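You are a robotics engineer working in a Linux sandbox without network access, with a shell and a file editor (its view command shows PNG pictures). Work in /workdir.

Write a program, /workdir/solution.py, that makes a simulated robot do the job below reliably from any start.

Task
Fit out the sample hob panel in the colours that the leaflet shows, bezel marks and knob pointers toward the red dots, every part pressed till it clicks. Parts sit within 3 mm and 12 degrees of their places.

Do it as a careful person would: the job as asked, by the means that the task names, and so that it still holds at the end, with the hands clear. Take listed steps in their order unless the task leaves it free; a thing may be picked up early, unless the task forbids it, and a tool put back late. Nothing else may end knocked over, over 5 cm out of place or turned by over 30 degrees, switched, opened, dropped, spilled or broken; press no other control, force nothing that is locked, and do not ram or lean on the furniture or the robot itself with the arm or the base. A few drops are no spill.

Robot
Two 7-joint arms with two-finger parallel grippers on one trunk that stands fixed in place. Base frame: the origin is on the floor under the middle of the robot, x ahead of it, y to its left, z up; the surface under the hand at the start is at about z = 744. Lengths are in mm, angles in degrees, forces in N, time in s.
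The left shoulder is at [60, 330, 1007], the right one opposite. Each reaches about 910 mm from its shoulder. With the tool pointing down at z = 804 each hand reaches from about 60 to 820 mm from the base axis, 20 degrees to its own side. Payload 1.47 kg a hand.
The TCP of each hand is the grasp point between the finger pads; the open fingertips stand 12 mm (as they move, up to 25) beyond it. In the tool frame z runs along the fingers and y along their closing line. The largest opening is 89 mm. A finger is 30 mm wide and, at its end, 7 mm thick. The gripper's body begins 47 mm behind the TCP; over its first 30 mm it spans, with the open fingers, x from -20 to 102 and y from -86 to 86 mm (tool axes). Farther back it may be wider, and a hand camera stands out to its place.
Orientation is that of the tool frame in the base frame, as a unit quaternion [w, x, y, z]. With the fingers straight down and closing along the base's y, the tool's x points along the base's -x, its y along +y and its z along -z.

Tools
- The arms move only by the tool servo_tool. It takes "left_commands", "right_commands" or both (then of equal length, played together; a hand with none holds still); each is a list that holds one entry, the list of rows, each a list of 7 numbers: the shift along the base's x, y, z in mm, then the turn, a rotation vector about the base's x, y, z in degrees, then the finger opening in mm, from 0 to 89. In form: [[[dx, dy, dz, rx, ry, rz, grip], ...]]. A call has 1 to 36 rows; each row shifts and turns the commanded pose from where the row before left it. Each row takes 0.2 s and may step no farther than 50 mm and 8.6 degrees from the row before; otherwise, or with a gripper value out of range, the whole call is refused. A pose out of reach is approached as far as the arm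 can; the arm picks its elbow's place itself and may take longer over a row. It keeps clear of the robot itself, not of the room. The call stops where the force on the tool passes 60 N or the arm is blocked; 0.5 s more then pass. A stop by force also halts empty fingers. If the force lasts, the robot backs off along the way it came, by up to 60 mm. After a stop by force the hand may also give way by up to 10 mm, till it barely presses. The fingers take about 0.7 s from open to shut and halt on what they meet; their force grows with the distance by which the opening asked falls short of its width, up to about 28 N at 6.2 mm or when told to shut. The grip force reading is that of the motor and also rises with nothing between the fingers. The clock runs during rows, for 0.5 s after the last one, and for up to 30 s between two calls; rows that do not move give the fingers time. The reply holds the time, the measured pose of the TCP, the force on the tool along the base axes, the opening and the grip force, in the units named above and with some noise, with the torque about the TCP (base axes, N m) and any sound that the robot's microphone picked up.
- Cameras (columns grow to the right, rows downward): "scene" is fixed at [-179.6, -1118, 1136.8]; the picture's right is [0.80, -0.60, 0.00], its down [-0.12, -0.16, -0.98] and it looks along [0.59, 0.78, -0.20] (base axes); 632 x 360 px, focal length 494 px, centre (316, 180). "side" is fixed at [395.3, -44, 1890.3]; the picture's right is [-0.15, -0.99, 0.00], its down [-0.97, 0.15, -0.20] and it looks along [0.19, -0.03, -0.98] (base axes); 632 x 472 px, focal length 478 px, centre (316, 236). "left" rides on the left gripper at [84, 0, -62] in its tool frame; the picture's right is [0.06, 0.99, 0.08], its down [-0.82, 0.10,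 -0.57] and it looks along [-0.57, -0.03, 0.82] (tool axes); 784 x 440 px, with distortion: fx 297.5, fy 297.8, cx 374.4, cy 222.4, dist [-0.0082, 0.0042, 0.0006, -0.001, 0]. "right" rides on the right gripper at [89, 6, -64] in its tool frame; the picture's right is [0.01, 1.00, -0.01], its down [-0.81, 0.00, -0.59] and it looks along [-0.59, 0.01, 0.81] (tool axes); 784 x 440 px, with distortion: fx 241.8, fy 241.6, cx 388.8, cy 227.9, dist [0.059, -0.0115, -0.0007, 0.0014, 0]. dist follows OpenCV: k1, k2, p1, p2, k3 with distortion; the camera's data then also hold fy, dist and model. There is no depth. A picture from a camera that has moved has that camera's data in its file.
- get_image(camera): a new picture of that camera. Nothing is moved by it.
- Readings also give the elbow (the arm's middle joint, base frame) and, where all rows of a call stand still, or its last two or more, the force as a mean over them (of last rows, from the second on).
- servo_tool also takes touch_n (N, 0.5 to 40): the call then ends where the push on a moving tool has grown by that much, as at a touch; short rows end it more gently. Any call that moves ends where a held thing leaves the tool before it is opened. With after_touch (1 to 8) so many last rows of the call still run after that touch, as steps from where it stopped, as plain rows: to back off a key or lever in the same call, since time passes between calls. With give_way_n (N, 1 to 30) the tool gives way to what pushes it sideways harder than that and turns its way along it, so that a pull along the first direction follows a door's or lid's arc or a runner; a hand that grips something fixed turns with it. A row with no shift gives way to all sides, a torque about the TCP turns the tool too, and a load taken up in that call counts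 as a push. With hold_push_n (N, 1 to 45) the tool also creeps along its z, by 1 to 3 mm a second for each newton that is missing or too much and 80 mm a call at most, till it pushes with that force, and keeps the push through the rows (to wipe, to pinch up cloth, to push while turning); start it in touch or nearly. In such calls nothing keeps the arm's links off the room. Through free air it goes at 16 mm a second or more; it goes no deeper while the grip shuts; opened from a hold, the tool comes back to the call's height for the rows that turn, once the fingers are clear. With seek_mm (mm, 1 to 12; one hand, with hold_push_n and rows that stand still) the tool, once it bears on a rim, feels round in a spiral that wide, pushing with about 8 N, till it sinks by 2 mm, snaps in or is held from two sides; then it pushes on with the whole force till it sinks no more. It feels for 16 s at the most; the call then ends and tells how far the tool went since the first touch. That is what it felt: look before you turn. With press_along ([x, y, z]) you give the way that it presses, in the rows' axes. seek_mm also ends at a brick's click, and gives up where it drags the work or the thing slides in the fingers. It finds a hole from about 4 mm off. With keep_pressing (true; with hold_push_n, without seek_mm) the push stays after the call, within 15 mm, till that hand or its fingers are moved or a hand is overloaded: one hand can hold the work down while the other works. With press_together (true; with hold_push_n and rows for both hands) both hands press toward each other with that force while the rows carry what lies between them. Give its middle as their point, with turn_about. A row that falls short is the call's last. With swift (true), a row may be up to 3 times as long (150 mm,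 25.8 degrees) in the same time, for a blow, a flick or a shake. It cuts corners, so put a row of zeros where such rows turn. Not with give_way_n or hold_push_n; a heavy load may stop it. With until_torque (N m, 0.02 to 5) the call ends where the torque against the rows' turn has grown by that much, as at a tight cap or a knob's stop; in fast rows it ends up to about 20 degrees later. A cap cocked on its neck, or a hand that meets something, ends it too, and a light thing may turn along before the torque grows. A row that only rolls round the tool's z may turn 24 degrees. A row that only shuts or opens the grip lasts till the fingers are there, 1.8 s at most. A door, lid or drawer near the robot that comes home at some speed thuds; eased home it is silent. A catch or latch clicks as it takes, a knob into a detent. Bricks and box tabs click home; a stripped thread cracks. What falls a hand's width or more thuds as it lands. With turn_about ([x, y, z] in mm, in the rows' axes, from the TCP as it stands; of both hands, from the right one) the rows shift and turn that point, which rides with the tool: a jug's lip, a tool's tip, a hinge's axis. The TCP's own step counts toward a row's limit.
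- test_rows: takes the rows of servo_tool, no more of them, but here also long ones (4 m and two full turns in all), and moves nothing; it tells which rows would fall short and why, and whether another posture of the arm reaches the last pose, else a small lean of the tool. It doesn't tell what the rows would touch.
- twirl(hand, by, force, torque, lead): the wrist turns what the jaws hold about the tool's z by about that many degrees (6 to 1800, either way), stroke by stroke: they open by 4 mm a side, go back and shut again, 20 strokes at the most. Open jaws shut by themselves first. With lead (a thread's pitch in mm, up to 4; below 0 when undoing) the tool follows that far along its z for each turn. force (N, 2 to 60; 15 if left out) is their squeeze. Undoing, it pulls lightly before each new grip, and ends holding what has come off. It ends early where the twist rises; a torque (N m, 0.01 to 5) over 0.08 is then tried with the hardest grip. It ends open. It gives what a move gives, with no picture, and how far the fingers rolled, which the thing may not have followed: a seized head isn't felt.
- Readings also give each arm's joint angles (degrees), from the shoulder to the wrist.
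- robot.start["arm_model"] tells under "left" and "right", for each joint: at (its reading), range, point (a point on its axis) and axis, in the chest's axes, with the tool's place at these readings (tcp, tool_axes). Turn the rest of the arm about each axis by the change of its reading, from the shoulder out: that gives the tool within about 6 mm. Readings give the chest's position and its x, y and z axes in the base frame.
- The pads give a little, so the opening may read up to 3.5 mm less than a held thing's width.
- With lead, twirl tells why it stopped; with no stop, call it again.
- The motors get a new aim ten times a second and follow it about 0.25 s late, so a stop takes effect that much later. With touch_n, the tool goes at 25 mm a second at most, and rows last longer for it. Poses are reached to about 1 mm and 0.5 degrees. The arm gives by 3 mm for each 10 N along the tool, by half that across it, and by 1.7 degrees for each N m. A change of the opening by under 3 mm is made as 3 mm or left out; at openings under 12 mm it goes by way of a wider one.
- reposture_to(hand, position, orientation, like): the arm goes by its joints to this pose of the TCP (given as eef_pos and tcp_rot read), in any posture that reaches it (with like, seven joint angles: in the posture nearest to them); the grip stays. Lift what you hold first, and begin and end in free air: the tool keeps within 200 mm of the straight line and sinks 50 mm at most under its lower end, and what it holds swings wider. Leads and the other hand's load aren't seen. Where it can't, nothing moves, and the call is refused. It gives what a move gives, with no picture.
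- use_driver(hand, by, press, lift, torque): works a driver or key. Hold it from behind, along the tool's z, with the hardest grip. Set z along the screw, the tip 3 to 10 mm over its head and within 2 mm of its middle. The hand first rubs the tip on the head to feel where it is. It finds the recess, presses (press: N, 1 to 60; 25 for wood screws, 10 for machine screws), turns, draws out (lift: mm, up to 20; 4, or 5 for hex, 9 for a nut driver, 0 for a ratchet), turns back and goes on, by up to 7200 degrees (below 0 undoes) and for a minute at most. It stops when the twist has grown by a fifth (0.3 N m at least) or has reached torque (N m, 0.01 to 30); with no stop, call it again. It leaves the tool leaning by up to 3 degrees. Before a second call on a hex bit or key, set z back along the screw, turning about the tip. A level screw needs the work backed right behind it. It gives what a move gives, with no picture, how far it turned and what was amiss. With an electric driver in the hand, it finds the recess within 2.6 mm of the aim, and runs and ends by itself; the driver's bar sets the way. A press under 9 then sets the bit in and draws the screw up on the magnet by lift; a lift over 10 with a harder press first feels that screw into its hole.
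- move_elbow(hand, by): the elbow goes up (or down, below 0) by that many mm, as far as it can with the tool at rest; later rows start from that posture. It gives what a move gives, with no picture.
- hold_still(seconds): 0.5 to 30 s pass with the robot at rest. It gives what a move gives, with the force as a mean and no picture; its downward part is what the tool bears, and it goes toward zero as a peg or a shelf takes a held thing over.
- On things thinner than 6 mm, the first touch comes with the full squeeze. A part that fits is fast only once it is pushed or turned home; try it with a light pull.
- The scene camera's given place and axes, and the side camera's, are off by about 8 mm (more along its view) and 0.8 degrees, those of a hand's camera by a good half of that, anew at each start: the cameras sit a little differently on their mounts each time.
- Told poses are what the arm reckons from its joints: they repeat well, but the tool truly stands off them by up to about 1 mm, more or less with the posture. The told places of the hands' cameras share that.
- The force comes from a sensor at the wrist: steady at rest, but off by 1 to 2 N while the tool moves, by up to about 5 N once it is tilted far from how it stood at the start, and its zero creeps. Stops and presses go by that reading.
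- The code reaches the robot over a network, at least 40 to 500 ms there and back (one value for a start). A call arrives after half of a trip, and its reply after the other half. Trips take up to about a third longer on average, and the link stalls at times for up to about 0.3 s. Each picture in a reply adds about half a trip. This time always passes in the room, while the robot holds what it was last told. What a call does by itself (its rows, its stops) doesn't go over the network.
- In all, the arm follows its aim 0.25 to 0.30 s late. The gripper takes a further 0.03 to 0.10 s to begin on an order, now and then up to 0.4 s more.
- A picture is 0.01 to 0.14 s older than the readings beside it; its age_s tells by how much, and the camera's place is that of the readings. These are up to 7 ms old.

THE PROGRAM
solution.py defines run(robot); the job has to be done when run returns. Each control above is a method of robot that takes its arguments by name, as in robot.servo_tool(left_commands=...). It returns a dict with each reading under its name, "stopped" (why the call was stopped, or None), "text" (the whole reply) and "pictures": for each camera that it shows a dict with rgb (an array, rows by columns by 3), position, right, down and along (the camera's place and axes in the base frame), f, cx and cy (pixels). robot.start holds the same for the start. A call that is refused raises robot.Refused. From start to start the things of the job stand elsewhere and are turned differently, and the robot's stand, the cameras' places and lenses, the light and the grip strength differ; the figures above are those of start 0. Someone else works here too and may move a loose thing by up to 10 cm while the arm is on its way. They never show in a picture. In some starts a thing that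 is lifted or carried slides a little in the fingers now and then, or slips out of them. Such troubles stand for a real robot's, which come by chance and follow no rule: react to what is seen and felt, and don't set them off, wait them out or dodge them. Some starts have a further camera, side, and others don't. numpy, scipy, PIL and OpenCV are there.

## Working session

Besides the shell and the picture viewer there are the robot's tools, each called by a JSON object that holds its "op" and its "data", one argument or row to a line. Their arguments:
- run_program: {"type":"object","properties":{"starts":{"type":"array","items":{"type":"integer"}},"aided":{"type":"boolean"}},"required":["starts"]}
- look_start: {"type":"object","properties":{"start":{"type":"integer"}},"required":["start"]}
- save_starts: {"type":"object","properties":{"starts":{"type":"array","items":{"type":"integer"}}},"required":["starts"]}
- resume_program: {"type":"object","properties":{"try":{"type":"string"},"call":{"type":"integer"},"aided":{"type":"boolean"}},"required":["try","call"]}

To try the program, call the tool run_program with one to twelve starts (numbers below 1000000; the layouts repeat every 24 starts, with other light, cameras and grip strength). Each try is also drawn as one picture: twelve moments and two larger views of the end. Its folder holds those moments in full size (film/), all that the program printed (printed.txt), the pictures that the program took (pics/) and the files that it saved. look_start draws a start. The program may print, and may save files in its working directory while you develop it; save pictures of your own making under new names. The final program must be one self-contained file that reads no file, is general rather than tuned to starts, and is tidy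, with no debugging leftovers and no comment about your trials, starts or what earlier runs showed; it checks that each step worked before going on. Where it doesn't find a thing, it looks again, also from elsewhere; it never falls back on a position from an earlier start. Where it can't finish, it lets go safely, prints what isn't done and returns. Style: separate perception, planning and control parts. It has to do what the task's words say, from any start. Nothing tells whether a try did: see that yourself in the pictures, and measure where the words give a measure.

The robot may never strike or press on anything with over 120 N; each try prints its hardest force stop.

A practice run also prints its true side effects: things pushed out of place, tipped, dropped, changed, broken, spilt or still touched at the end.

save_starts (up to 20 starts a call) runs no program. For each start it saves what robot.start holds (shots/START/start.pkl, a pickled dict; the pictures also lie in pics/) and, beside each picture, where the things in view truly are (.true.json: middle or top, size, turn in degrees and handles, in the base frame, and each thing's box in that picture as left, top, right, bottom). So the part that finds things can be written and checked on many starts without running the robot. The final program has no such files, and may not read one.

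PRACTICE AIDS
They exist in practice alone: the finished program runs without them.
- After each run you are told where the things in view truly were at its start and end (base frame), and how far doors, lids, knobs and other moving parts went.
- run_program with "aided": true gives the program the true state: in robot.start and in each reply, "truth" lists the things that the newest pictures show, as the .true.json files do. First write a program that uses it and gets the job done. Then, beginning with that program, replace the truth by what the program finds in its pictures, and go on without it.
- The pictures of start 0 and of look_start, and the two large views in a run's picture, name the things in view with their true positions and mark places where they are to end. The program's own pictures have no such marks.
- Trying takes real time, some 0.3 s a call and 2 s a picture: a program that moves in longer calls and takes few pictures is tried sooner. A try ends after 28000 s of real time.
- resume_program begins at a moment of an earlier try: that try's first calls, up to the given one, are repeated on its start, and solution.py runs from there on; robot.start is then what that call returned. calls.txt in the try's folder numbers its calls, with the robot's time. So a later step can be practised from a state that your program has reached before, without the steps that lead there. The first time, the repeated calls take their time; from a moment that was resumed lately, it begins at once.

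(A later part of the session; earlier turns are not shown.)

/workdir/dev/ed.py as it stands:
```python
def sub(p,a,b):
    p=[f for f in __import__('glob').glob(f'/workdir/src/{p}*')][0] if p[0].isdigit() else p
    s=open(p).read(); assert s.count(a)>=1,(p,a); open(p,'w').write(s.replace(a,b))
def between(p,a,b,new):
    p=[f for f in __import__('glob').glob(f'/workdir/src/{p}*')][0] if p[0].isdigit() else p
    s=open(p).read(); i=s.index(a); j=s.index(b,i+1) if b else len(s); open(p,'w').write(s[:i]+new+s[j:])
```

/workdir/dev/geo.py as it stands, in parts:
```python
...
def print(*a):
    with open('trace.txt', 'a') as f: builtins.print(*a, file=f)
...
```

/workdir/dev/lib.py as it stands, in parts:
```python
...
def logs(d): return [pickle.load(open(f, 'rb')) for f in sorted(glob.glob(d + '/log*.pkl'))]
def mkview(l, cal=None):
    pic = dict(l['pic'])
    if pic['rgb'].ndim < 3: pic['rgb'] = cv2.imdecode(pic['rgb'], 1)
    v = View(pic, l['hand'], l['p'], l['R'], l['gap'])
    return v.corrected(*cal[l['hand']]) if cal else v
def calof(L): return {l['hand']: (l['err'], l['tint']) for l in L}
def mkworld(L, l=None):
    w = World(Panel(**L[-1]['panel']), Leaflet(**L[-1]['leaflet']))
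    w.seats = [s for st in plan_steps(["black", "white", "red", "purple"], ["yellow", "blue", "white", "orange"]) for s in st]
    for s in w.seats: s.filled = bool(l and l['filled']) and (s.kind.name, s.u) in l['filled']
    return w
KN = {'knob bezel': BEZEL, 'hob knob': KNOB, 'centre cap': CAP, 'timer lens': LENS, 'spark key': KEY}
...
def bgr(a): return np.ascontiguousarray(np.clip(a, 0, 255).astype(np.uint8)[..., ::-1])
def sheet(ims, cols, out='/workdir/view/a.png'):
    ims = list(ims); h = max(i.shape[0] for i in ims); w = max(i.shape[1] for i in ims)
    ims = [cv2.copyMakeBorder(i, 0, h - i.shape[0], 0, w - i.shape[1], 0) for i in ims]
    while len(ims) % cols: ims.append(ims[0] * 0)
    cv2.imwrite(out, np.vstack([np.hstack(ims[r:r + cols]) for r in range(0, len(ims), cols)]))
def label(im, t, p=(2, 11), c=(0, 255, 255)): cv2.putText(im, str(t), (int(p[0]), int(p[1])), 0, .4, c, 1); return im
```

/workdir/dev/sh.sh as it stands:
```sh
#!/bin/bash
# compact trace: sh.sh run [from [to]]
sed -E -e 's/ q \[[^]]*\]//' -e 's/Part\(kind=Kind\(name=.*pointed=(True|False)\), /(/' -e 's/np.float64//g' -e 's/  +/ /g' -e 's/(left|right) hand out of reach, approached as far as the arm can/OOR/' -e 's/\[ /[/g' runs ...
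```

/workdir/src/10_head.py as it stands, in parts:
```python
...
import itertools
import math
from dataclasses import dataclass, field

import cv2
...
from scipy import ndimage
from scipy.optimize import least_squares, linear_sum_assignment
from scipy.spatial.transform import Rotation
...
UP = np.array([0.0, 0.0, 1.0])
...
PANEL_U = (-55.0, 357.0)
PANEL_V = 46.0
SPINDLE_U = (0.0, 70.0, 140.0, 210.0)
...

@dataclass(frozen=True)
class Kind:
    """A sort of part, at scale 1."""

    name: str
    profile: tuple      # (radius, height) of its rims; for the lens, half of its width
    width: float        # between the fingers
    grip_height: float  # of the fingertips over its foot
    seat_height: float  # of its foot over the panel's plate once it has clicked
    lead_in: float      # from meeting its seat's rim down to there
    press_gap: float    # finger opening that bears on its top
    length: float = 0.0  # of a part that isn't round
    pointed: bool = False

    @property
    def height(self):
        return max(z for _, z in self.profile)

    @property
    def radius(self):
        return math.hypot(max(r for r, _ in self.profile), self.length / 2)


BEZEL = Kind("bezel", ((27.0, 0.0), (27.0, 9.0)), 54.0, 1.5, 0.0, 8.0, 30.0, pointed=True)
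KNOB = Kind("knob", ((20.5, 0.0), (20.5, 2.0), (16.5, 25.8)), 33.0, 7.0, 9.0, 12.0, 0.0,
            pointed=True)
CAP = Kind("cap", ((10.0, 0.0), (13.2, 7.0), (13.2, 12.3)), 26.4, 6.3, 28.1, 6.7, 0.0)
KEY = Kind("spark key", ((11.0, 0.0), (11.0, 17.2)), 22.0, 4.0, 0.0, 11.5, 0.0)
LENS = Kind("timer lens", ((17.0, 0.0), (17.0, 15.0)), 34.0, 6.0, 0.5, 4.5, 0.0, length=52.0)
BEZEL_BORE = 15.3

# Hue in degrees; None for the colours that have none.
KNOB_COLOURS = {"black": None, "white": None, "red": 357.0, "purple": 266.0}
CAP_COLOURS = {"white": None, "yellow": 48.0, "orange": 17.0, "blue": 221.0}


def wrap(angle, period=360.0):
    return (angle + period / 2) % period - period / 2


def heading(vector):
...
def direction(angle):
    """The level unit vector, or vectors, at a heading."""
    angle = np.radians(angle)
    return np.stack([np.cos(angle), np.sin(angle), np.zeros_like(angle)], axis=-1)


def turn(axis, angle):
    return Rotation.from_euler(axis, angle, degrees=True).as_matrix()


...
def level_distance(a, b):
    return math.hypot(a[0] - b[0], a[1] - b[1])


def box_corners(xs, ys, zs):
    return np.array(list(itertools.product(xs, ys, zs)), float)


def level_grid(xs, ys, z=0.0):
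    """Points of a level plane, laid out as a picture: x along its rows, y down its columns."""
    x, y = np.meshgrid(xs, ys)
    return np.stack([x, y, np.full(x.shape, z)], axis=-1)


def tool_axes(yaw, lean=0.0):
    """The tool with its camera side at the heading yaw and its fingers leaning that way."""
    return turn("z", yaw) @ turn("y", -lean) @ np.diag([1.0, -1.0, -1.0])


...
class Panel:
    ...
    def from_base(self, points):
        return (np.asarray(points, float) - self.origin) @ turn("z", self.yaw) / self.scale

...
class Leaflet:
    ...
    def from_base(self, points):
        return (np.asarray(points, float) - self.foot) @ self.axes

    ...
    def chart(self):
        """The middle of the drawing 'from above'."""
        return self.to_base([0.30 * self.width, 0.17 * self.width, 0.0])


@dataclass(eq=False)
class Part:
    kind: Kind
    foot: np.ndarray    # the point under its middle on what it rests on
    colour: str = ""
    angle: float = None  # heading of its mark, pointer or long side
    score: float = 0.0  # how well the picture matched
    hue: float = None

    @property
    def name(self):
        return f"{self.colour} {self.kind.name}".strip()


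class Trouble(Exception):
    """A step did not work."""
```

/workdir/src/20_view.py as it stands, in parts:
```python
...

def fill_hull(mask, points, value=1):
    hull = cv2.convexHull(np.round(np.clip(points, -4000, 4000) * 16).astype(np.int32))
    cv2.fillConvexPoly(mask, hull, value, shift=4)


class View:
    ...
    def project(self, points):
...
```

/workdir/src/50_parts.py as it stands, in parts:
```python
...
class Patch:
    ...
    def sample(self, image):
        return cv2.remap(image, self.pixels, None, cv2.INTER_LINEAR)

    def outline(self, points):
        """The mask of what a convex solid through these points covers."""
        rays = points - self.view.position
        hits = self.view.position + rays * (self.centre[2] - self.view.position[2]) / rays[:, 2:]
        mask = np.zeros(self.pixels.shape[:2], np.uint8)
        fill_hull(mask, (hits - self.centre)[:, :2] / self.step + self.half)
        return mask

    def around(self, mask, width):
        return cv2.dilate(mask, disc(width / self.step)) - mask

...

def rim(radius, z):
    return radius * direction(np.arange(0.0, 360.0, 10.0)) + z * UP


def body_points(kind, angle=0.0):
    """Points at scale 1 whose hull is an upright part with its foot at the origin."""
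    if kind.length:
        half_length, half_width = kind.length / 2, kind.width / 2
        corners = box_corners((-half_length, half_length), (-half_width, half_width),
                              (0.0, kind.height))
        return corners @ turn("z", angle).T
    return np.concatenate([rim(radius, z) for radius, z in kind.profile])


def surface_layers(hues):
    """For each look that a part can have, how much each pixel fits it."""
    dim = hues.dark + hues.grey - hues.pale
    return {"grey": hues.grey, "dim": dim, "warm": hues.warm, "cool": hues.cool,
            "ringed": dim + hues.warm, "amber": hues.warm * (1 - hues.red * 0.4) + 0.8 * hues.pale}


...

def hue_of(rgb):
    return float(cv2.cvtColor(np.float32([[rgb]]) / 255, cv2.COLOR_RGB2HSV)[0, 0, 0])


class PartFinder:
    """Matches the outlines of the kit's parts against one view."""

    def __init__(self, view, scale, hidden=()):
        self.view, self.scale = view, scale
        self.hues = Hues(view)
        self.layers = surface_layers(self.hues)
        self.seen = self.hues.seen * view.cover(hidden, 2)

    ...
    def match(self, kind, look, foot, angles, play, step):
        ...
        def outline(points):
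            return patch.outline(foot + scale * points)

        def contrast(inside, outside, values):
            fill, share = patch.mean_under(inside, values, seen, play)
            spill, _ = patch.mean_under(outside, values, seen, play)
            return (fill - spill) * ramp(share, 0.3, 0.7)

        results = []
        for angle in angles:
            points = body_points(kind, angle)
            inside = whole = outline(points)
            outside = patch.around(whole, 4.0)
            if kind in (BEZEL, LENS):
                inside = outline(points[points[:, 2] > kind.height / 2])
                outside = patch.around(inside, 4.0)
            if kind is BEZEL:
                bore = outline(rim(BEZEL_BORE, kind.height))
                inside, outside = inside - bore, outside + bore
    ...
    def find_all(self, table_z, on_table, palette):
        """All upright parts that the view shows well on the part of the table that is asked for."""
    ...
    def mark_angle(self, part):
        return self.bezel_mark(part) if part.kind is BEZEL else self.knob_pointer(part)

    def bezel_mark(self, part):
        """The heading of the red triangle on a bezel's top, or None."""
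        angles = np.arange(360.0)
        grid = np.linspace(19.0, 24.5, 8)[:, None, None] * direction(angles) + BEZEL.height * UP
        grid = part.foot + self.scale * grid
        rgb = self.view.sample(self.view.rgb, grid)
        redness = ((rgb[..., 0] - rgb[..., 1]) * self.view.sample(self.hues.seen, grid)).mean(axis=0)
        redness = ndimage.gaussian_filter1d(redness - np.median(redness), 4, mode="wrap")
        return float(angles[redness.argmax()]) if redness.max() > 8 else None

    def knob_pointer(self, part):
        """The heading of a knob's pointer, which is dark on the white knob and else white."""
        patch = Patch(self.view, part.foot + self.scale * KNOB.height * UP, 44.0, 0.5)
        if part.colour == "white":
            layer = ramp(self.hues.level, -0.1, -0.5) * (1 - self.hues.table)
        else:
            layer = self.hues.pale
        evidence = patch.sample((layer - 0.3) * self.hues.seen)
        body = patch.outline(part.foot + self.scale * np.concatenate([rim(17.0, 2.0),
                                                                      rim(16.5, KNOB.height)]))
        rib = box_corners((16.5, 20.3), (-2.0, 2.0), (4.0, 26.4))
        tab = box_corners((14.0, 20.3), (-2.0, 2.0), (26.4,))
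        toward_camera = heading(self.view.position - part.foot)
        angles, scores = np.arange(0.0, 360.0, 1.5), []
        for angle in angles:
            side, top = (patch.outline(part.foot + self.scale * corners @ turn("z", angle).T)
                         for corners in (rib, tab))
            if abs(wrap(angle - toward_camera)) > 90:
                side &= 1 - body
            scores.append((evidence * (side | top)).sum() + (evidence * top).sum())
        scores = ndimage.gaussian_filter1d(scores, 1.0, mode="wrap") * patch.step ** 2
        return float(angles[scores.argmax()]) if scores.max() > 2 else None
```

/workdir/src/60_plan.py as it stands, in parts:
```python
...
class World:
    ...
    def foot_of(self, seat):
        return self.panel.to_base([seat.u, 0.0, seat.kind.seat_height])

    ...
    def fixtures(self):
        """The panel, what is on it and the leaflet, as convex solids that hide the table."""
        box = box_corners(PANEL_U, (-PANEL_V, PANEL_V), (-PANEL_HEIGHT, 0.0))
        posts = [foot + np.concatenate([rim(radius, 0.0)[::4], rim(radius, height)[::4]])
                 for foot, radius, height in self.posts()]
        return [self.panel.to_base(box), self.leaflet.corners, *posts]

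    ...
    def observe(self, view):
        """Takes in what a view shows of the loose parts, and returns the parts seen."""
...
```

View /workdir/view/a.png

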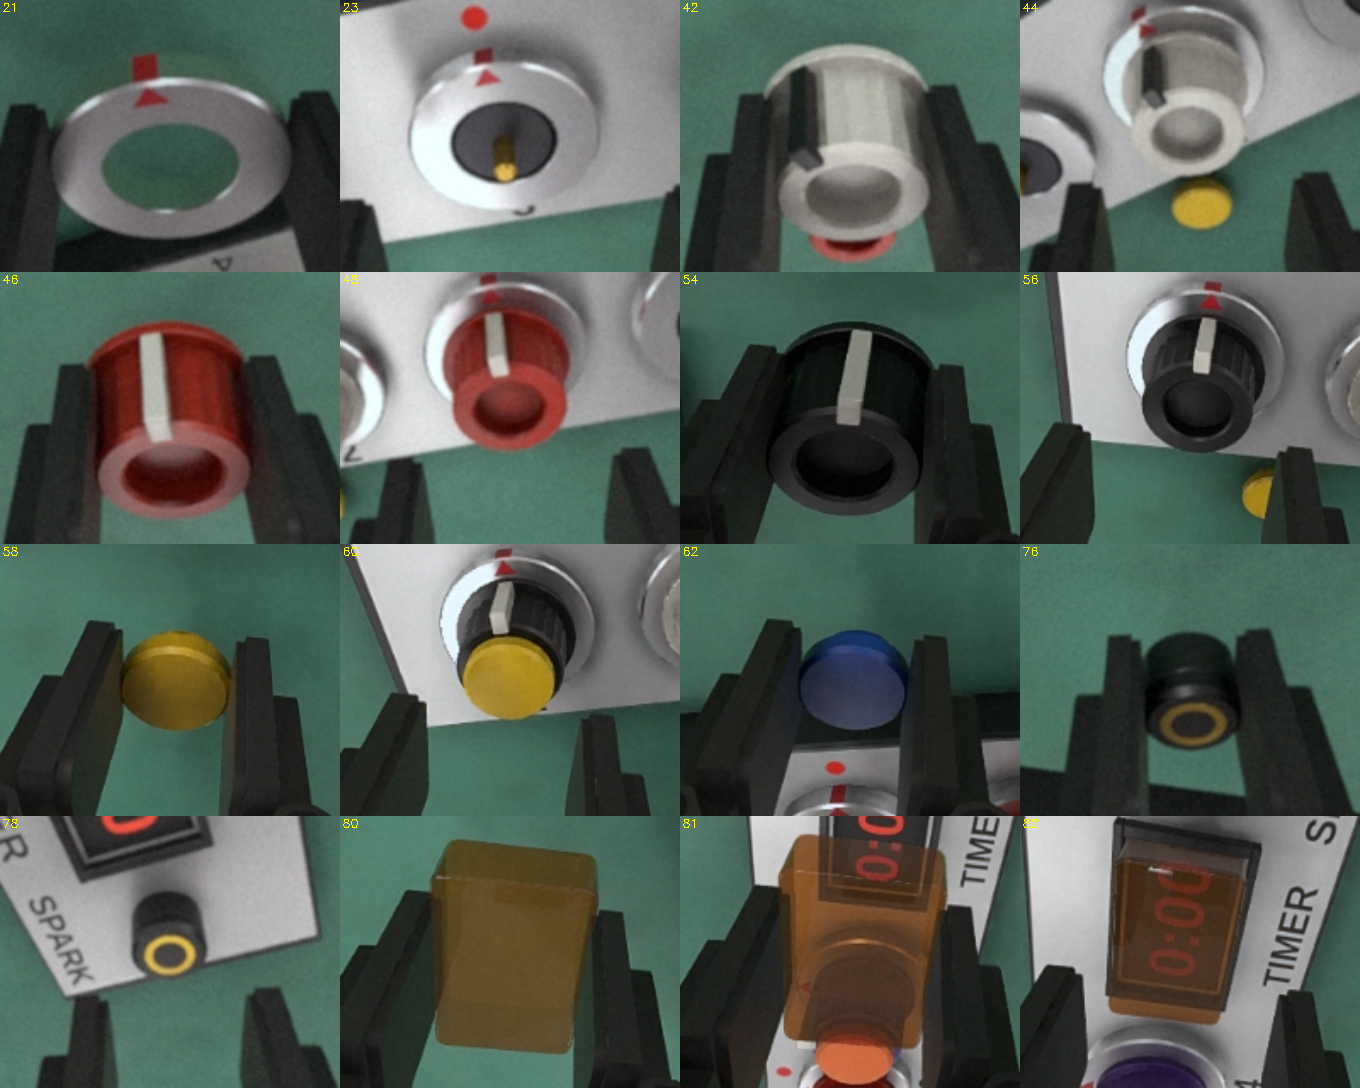

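```bash
cd /workdir && grep -E '^(leaflet|read)' runs/011_*/trace.txt | cut -c1-170; python3 - <<'E'
import json,glob
for i in range(24):
    for f in sorted(glob.glob(f'shots/{i}/pics/*.true.json')):
        T=json.load(open(f)); T=T if isinstance(T,list) else T.get('things',T)
        t=[t for t in T if t['name']=='leaflet']
        if t: print(i,t[0].get('centre') or t[0].get('middle'),t[0].get('yaw',t[0].get('turn')),t[0]['size'][0:2],end='; '); break
E
```

```text
runs/011_start1/trace.txt:leaflet Leaflet(foot=array([881.1, 189. , 738.9]), yaw=-84.0411982308868, width=392.11869616629133)
runs/011_start3/trace.txt:leaflet Leaflet(foot=array([822.7,  70.5, 735.2]), yaw=-83.73279685261856, width=431.57928788136337)
runs/011_start3/trace.txt:read right Stance(position=array([830.2, -45.1, 892.4]), yaw=170, lean=-45) 175.0
runs/011_start4/trace.txt:leaflet Leaflet(foot=array([884.2, 195. , 740.8]), yaw=-81.5310150256262, width=424.630283341768)
runs/011_start5/trace.txt:leaflet Leaflet(foot=array([827.8,  12. , 732.1]), yaw=-87.4762797488255, width=432.4194132342437)
runs/011_start5/trace.txt:read right Stance(position=array([ 850.4, -106.6,  878.1]), yaw=160, lean=-45) 150.0
```

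```bash
cd /workdir && cat > dev/t3.py <<'E'
exec(open('dev/lib.py').read())
# survey detection against truth
for d in sorted(sum((glob.glob(f'runs/{a}*') for a in sys.argv[1:]),[])):
    L=logs(d); c=calof(L); w=mkworld(L)
    for l in L[:6]: w.observe(mkview(l,c))
    T=list({tuple(t['centre']):t for l in L[:6] for t in l['truth'] if t['name']!='leaflet'}.values())
    out=[]
    for q in sorted(w.parts,key=lambda q:q.name):
        t=min(T,key=lambda t:level_distance(t['centre'],q.foot)); e=level_distance(t['centre'],q.foot)
        out.append(f"{q.name} {q.score:.2f}"+(f" h{q.hue:.0f}" if q.hue is not None else '')+(f" FALSE {q.foot[:2].round()}" if e>10 or KN[t['name']] is not q.kind else f' e{e:.0f}' if e>3 else ''))
    print(d,len(w.parts),'|'.join(out))
    print('   uv range',w.panel.from_base([t['centre'] for t in T]).min(0)[:2].round(),w.panel.from_base([t['centre'] for t in T]).max(0)[:2].round())
E
python3 dev/t3.py 010 011; python3 - <<'E'
exec(open('/workdir/dev/lib.py').read())
L=logs('runs/011_start3'); c=calof(L); ims=[]
for n in (28,32,35,36,37,38):
    l=L[n-1]; v=mkview(l,c); t=min(l['truth'],key=lambda t:level_distance(t['centre'],l['p'])); ctr=v.project(t['centre']).astype(int)
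    ims.append(label(cv2.resize(bgr(v.rgb[ctr[1]-80:ctr[1]+80,ctr[0]-100:ctr[0]+100]),None,fx=1.7,fy=1.7),n))
sheet(ims,3)
E
dev/sh.sh 011_start3 135 146
```

```text
runs/010_start2 14 bezel 0.81|bezel 0.66 e3|bezel 0.74|bezel 0.72|black knob 0.89|blue cap 0.90 h223|orange cap 0.86 h21|purple knob 0.89 h262|red knob 0.84 h6|spark key 0.88|timer lens 0.91|white cap 0.79|white knob 0.77|yellow cap 0.78 h46
   uv range [-157. -223.] [634. 192.]
runs/011_start1 15 bezel 0.70|bezel 0.69|bezel 0.68|bezel 0.67|black knob 0.90|blue cap 0.86 h220|orange cap 0.84 h27|purple knob 0.88 h262|red knob 0.87 h2|spark key 0.88|timer lens 0.87|white cap 0.83|white knob 0.87|yellow cap 0.56 h60 FALSE [424. 737.]|yellow cap 0.86 h58
   uv range [-302. -195.] [657. 181.]
runs/011_start3 14 bezel 0.79|bezel 0.61 e4|bezel 0.58|bezel 0.77|black knob 0.85|blue cap 0.91 h220|orange cap 0.85 h20|purple knob 0.92 h262|red knob 0.91 h3|spark key 0.85|timer lens 0.90|white cap 0.86|white knob 0.86|yellow cap 0.84 h47
   uv range [-289. -124.] [521. 229.]
runs/011_start4 15 bezel 0.73|bezel 0.69|bezel 0.66|bezel 0.64|black knob 0.88|blue cap 0.81 h222|orange cap 0.85 h31|purple knob 0.91 h260 e3|red knob 0.90 h2|spark key 0.89|timer lens 0.89|white cap 0.90|white knob 0.84|yellow cap 0.58 h46 FALSE [368. 803.]|yellow cap 0.83 h49
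   uv range [-242. -181.] [499. 197.]
runs/011_start5 14 bezel 0.81|bezel 0.74|bezel 0.72|bezel 0.82|black knob 0.87 e3|blue cap 0.85 h218|orange cap 0.65 h26|purple knob 0.85 h264 e4|red knob 0.90 h9 e3|spark key 0.86|timer lens 0.87|white cap 0.85|white knob 0.90|yellow cap 0.80 h48
   uv range [-270. -184.] [550. 230.]
#135 l t 208.1 p [579.5 81.2 815.1] F [-0.5 0. -0.2] g 56.8 
#136 look 37 insert knob bezel [-0.1, 0.5, 21.1] rel 66 yaw -78.0 tilt 180
#137 l t 209.4 p [578.5 80.6 793.9] F [-0.2 -0.2 -0.4] g 56.8 
#138 l t 211.6 p [578.8 80.9 784.8] F [0. 0. 0.3] g 56.8 touch_n=2.0 TOUCH
proud [0.4 -0.1 4.2]
#139 l t 228.9 p [578.7 80.7 784.4] F [9.4 5.4 -0.1] g 56.8 hold_push_n=4.5 seek_mm=3.0 the left tool went since the first touch: [-0.4, -0.2, -0.3]
proud [0.3 -0.3 3.8]
#140 l t 246.2 p [579.9 80.3 783.9] F [-1.4 5.8 4.8] g 56.8 hold_push_n=4.5 seek_mm=3.0 the left tool went since the first touch: [0.9, -0.3, -0.5]
proud [1.5 -0.7 3.3]
#141 l t 250.9 p [579. 80.7 784.2] F [0.5 0.1 0.6] g 56.8 hold_push_n=4.5 seek_mm=5.0 SANK the left tool went since the first touch: [-0.8, 0.4, 0.2]
TROUBLE the bezel at place 3 does not go in
#142 look 38 work knob bezel [-0.7, 0.7, 20.2] rel 66 yaw -74.0 tilt 179
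#143 l t 252.1 p [578.9 80.7 784.1] F [0.1 0. -0.3] g 66.7 
#144 l t 253.6 p [578.9 81.1 900.5] F [0.1 -0.2 -0.1] g 66.7 
#145 l t 254.6 p [578.9 81.1 899.7] F [0. -0.1 -0.2] g 88.8 
#146 look 39 work knob bezel [0.2, 1.0, 135.7] rel 66 yaw -74.0 tilt 180
=== bezel at place 3 (foot=array([696.3, 81.2, 735.2]), colour='', angle=26.0, score=0.5835764408111572, hue=None)Traceback (most recent call last):
  File "<stdin>", line 4, in <module>
ValueError: min() iterable argument is empty
```

View /workdir/view/a.png

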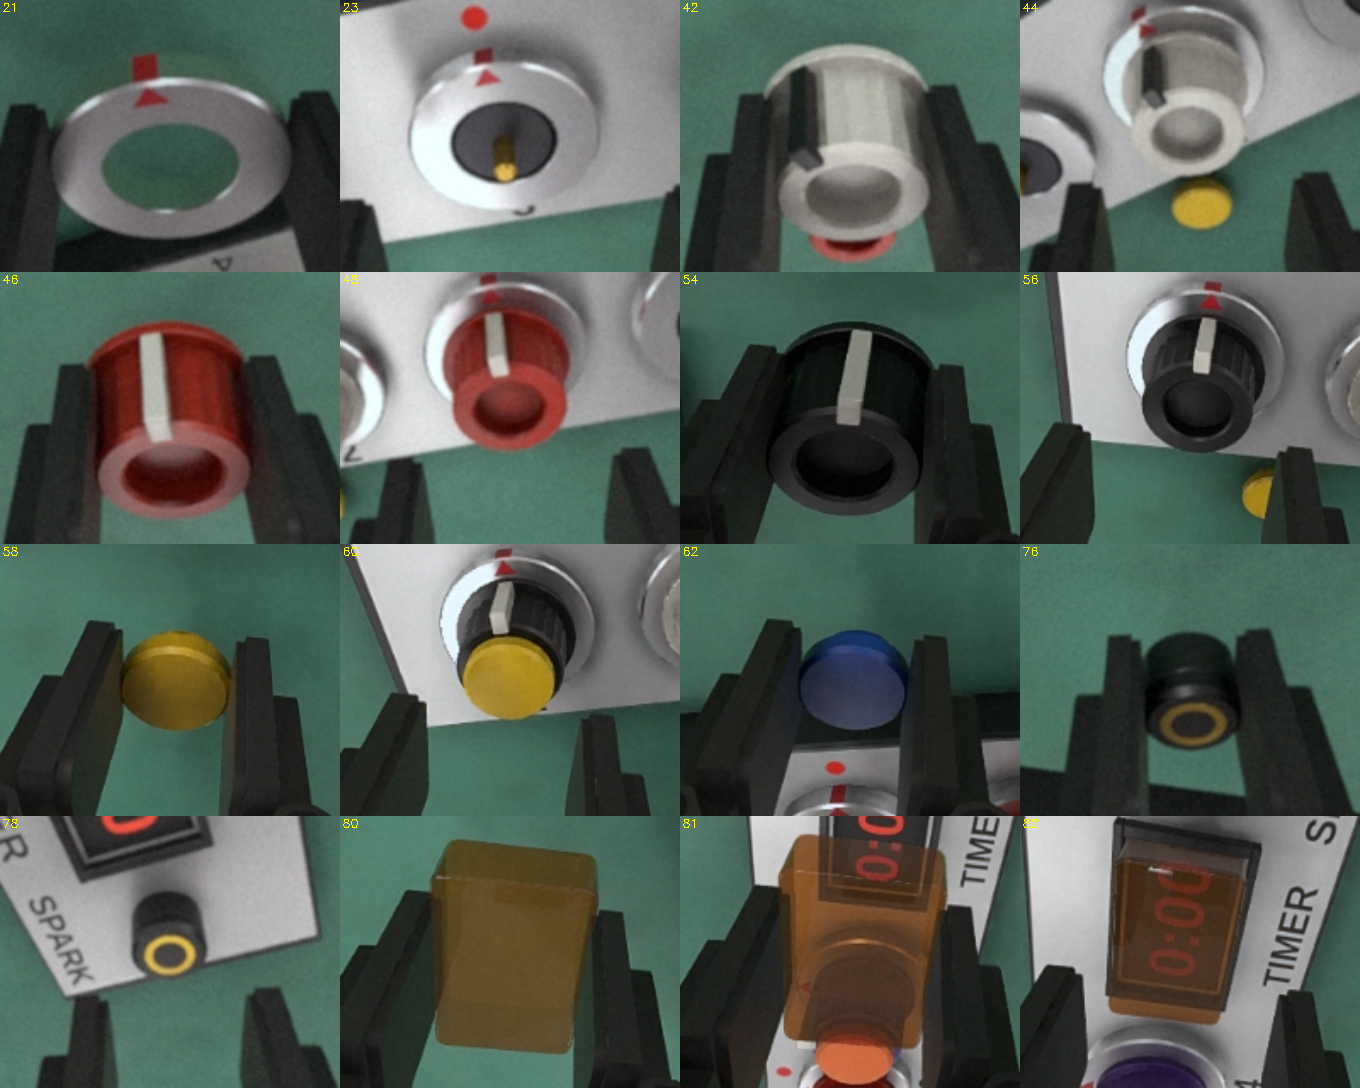

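```bash
cd /workdir && cat >> dev/lib.py <<'E'
if os.path.exists('/workdir/view/a.png'): os.remove('/workdir/view/a.png')
def crop(v, p, w=100, h=80, f=1.7, img=None):
    c = v.project(p); im = v.rgb if img is None else img
    return cv2.resize(bgr(cv2.getRectSubPix(np.float32(im), (2 * w, 2 * h), tuple(map(float, c)))), None, fx=f, fy=f)
E
python3 - <<'E'
exec(open('/workdir/dev/lib.py').read())
L=logs('runs/011_start3'); c=calof(L); ims=[]
for n in (28,32,35,36):
    l=L[n-1]; v=mkview(l,c); ims.append(label(crop(v,v.tcp+v.tool@([20,0,66] if l['tag']=='approach' else [0,0,18]),f=1.5),n))
sheet(ims,4)
E
```

```text
(no output)
```

View /workdir/view/a.png

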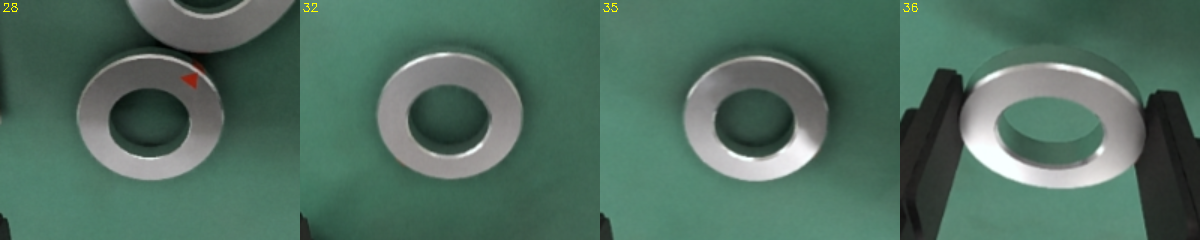

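```bash
cd /workdir && python3 - <<'E'
exec(open('dev/ed.py').read())
between('10','@dataclass(frozen=True)\nclass Kind','def wrap(','''@dataclass(frozen=True)
class Kind:
    """A sort of part, at scale 1."""

    name: str
    sections: tuple      # (radius, from height, to height); for the lens, half of its width
    grip_height: float   # of the fingertips over its foot
    top_grip: float      # how much of it a second hand takes, from its top
    seat_height: float   # of its foot over the panel's plate once it has clicked
    lead_in: float       # from meeting its seat's rim down to there
    press_gap: float = 0.0  # finger opening that bears on its top
    length: float = 0.0  # of a part that isn't round
    pointed: bool = False

    @property
    def height(self):
        return self.sections[-1][2]

    @property
    def width(self):
        return 2 * self.sections[-1][0]

    @property
    def foot_width(self):
        return 2 * self.sections[0][0]

    @property
    def radius(self):
        return math.hypot(max(self.width, self.foot_width), self.length) / 2


BEZEL = Kind("bezel", ((27.0, 0.0, 9.0),), 1.0, 10.0, 0.0, 8.0, press_gap=30.0, pointed=True)
KNOB = Kind("knob", ((20.5, 0.0, 2.0), (16.5, 2.0, 25.8)), 7.0, 15.0, 9.0, 12.0, pointed=True)
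CAP = Kind("cap", ((10.0, 0.0, 7.0), (13.2, 7.0, 12.3)), 5.0, 5.0, 28.1, 6.7)
KEY = Kind("spark key", ((11.0, 0.0, 17.2),), 3.0, 8.0, 0.0, 11.5)
LENS = Kind("timer lens", ((17.0, 0.0, 15.0),), 5.0, 11.0, 0.5, 4.5, length=52.0)
BEZEL_BORE = 15.3
CLICK_TRAVEL = 1.3  # a part rests that much higher in its seat until it is pressed

# Hue in degrees; None for the colours that have none.
KNOB_COLOURS = {"black": None, "white": None, "red": 3.0, "purple": 263.0}
CAP_COLOURS = {"white": None, "yellow": 51.0, "orange": 23.0, "blue": 221.0}


''')
sub('10','import math\n','import math\nimport time\n')
sub('10','from dataclasses import dataclass, field','from dataclasses import dataclass, field, replace')
sub('10','import least_squares, linear_sum_assignment','import least_squares, linear_sum_assignment, minimize')
sub('10','def tool_axes(','''def rim(radius, z):
    return radius * direction(np.arange(0.0, 360.0, 10.0)) + z * UP


def pieces(kind):
    """The convex pieces of an upright part at scale 1, as points, with its foot at the origin."""
    if kind.length:
        return np.array([box_corners((-kind.length / 2, kind.length / 2), (-half, half), heights)
                         for half, *heights in kind.sections])
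    return np.array([np.vstack([rim(radius, low), rim(radius, high)])
                     for radius, low, high in kind.sections])


def tool_axes(''')
between('10','@dataclass(eq=False)\nclass Part','class Trouble','''@dataclass(eq=False)
class Part:
    kind: Kind
    foot: np.ndarray     # the point under its middle, as low as it reaches
    colour: str = ""
    angle: float = None  # heading of its mark or long side; if it is tipped, of its top
    tilt: float = 0.0    # 0 when upright, 180 when upside down
    spin: float = 0.0    # of a tipped part about its own axis
    score: float = 0.0   # how well the pictures matched
    hue: float = None

    @property
    def name(self):
        return f"{self.colour} {self.kind.name}".strip()

    @property
    def tipped(self):
        return 0.0 < self.tilt < 180.0

    @property
    def axes(self):
        angles = [self.angle or 0.0, self.tilt, self.spin]
        return Rotation.from_euler("ZYZ", angles, degrees=True).as_matrix()

    @property
    def look(self):
        """The sort of surface that it shows to a camera."""
        if self.kind is BEZEL or self.colour == "white":
            return "grey"
        if self.kind is KEY or self.colour == "black":
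            return "dim"
        return "cool" if self.colour in ("blue", "purple") else "warm"

    def shape(self, scale):
        """Its convex pieces as it lies, from its middle."""
        return scale * (pieces(self.kind) - self.kind.height / 2 * UP) @ self.axes.T

    def middle(self, scale):
        return self.foot - self.shape(scale)[..., 2].min() * UP


''')
# ---- parts
between('50','def rim(radius, z)','def surface_layers','')
sub('50','points = body_points(kind, angle)','points = np.vstack(pieces(kind)) @ turn("z", angle).T')
between('50','def hue_of','class PartFinder','')
sub('20','def fill_hull','''def hue_of(rgb):
    return float(cv2.cvtColor(np.float32([[rgb]]), cv2.COLOR_RGB2HSV)[0, 0, 0])


def fill_hull''')
between('50','        redness = ((rgb[..., 0]','    def knob_pointer','''        redness = (rgb[..., 0] - rgb[..., 1]) / (rgb[..., 0] + 20.0)
        redness = ndimage.gaussian_filter1d(redness.mean(axis=0), 4, mode="wrap")
        redness -= ndimage.median_filter(redness, 75, mode="wrap")
        self.dbg = redness.max()
        return float(angles[redness.argmax()]) if redness.max() > 0.08 else None

''')
between('50','        evidence = patch.sample((layer - 0.3)','        rib = box','''        skirt, body = (patch.outline(part.foot + self.scale * piece) for piece in pieces(KNOB))
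        on_green = patch.sample(self.hues.table)[patch.around(skirt | body, 4.0) > 0].mean() > 0.7
        evidence = patch.sample((layer - 0.3) * self.hues.seen) * (skirt | body | on_green)
''')
sub('50','        return float(angles[scores.argmax()]) if','        self.dbg = scores.max()\n        return float(angles[scores.argmax()]) if')
open('src/40_leaflet.py','a').write('''def find_chart(view, leaflet):
    """The leaflet's drawing of the panel from above, straightened to 2 pixels a panel's mm."""
    step = 0.4
    grid = level_grid(np.arange(-130.0, 130.0, step), np.arange(-45.0, 45.0, step))
    sheet = view.sample(view.rgb, leaflet.chart + grid @ leaflet.axes.T)
    paper = np.percentile(sheet.reshape(-1, 3), 75, axis=0)
    ink = ndimage.binary_fill_holes(cv2.blur((sheet / paper).mean(axis=-1), (3, 3)) < 0.76)
    ink = cv2.morphologyEx(np.uint8(ink), cv2.MORPH_OPEN, np.ones((15, 15), np.uint8))
    for contour in cv2.findContours(ink, cv2.RETR_EXTERNAL, cv2.CHAIN_APPROX_NONE)[0]:
        box = cv2.boxPoints(cv2.minAreaRect(contour))
        corners = box[[np.argmax(box @ way) for way in ((-1, -1), (1, -1), (-1, 1))]]
        length, height = np.linalg.norm(corners[1:] - corners[0], axis=1)
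        if (110.0 < length * step < 190.0 and 4.0 < length / height < 5.0
                and cv2.contourArea(contour) > 0.88 * length * height):
            size = int(2 * np.ptp(PANEL_U)), int(4 * PANEL_V)
            warp = cv2.getAffineTransform(corners, np.float32([(0, 0), (size[0], 0), (0, size[1])]))
            return cv2.warpAffine(np.float32(sheet / paper), warp, size)
    return None


def colour_misfits(rgb, colours):
    """How badly a printed colour fits each of the named ones."""
    chroma = (1 - rgb.min() / rgb.max()) * direction(hue_of(rgb))
    return np.array([np.linalg.norm(chroma - (0.0 if hue is None else 0.6 * direction(hue)))
                     for hue in colours.values()])


def chart_misfits(chart):
    """For the knobs and for the caps, how badly each place of the chart fits each colour."""
    x, y, _ = np.moveaxis(level_grid(*[np.arange(-30.0, 30.1, 0.5)] * 2), -1, 0)
    radius = np.hypot(x, y)
    bezel = np.float32(np.exp(-(radius - 23.0) ** 2 / 3) - np.exp(-(radius - 26.5) ** 2 / 3))
    knobs, caps = [], []
    for u in SPINDLE_U:
        left = int(2 * (u - PANEL_U[0] - 38.0))
        near = chart[22:-22, left:left + 153]
        column, row = cv2.minMaxLoc(cv2.matchTemplate(near.mean(axis=-1), bezel, cv2.TM_CCOEFF))[3]
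        drawing = near[row:row + len(y), column:column + len(x)]
        caps.append(colour_misfits(drawing[radius < 8.0].mean(axis=0), CAP_COLOURS))
        ring = drawing[(np.abs(radius - 17.0) < 1.5) & (y < 10.0)].mean(axis=0)
        pointer = drawing[(np.abs(x) < 1.6) & (np.abs(y - 17.0) < 2.0)].mean()
        # Black and white knobs both print grey from above; only the white one has a dark pointer.
        pale_pointer = np.clip(np.log(pointer / ring.mean()), -0.5, 0.5)
        knobs.append(colour_misfits(ring, KNOB_COLOURS)
                     + [pale_pointer * (name == "white") for name in KNOB_COLOURS])
    return np.array([knobs, caps])


def best_order(misfits, colours):
    """The order of the colours that fits best, and its lead over the next best."""
    totals = sorted((misfits[range(len(order)), order].sum(), order)
                    for order in itertools.permutations(range(len(colours))))
    return [list(colours)[index] for index in totals[0][1]], totals[1][0] - totals[0][0]


''')
E
cat > dev/t4.py <<'E'
exec(open('dev/lib.py').read())
ims=[]
for d in sorted(sum((glob.glob(f'runs/{a}*') for a in sys.argv[1:]),[])):
    L=logs(d); w=mkworld(L)
    for l in L:
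        if l['tag']!='read_leaflet': continue
        v=mkview(l,calof(L)); ch=find_chart(v,w.leaflet)
        if ch is None: print(d,'no chart'); continue
        m=chart_misfits(ch); k,c=best_order(m[0],KNOB_COLOURS),best_order(m[1],CAP_COLOURS)
        print(d,l['hand'],round(np.linalg.norm(v.position-w.leaflet.chart)),[x[:3] for x in k[0]+c[0]],round(k[1],2),round(c[1],2)); ims.append(bgr(ch[::-1,:560]*220))
sheet(ims,3)
E
python3 dev/t4.py 010 011
cat > dev/t5.py <<'E'
exec(open('dev/lib.py').read())
# mark angles in close looks against truth
for d in sorted(sum((glob.glob(f'runs/{a}*') for a in sys.argv[1:]),[])):
    L=logs(d); c=calof(L); out=[]
    for n,l in enumerate(L,1):
        if l['tag'] not in('approach','press','align') or not l['truth']: continue
        w=mkworld(L,l); v=mkview(l,c); t=min(l['truth'],key=lambda t:np.linalg.norm(t['centre']-l['p'])); k=KN.get(t['name'])
        if not k or not k.pointed or level_distance(t['centre'],l['p'])>40: continue
        f=PartFinder(v,w.scale,w.fixtures())
        if l['tag']=='approach':
            P=[p for p in f.find_all(w.table_z,lambda g:np.linalg.norm((g-t['centre'])[...,:2],axis=-1)<40,w.palette)]
            if not P: out.append(f'{n} MISS'); continue
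            p=P[0]
        else:
            s=min((s for s in w.seats if s.kind is k),key=lambda s:level_distance(w.foot_of(s),l['p'])); p=Part(k,w.foot_of(s)+1.3*UP,s.colour)
        a=f.mark_angle(p); out.append(f"{l['tag'][0]}{p.name[:2]} {f.dbg:.2g} {a if a is None else round(wrap(a-t['yaw']-90))}"+(' INV' if t['tilt']>90 else ''))
    print(d,'|'.join(out))
E
python3 dev/t5.py 010 011
```

```text
runs/010_start2 right 169 ['bla', 'whi', 'red', 'pur', 'yel', 'blu', 'whi', 'ora'] 0.49 0.46
runs/011_start3 right 168 ['bla', 'whi', 'red', 'pur', 'yel', 'blu', 'whi', 'ora'] 0.51 0.42
runs/011_start5 right 149 ['bla', 'whi', 'red', 'pur', 'yel', 'blu', 'whi', 'ora'] 0.53 0.41
runs/010_start2 abe 0.34 0|pbe 0.24 0|abe 0.24 -1|pbe 0.21 -3|abe 0.29 1|pbe 0.21 1|abe 0.31 1|pbe 0.26 0|abl 41 0|awh 61 -1|pwh 44 -1|are 63 0|pre 72 1|apu 64 2|ppu 86 0|abl 50 1|pbl 63 2
runs/011_start1 abe 0.33 1|pbe 0.24 0|abe 0.33 2|abe 0.33 1|pbe 0.24 0|abe 0.35 1|pbe 0.28 -1|abe 0.31 0|pbe 0.27 0|abl 47 2|abl 49 0|pbl 67 -2|awh 57 1|pwh 64 0|apu 38 0|are 58 -1|apu 38 0|ppu 11 0|are 61 0|pre 66 0
runs/011_start3 abe 0.24 0|pbe 0.14 1|abe 0.34 -1|abe 0.33 -1|pbe 0.24 1|abe 0.0032 None INV|abe 0.34 0|abl 62 2|awh 54 0|are 59 1
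runs/011_start4 abe 0.3 -1|pbe 0.24 -1|abe 0.31 0|pbe 0.25 -1|abe 0.23 2|abe 0.28 2|pbe 0.22 0|abe 0.29 0|pbe 0.27 0|abl 59 -1|pbl 84 -4|awh 74 2|pwh 73 -2|are 62 0|pre 71 0|apu 60 0|ppu 70 0
runs/011_start5 abe 0.36 0|pbe 0.32 0|abe 0.31 1|pbe 0.24 2|abe 0.25 2|pbe 0.072 None|abe 0.11 1|pbe 0.15 -1|awh 67 1|awh 60 0|pwh 70 0|abl 54 0|pbl 68 1|are 41 -2|are 40 -2|are 40 0|are 40 0|are 40 0|are 42 0|are 39 0
```

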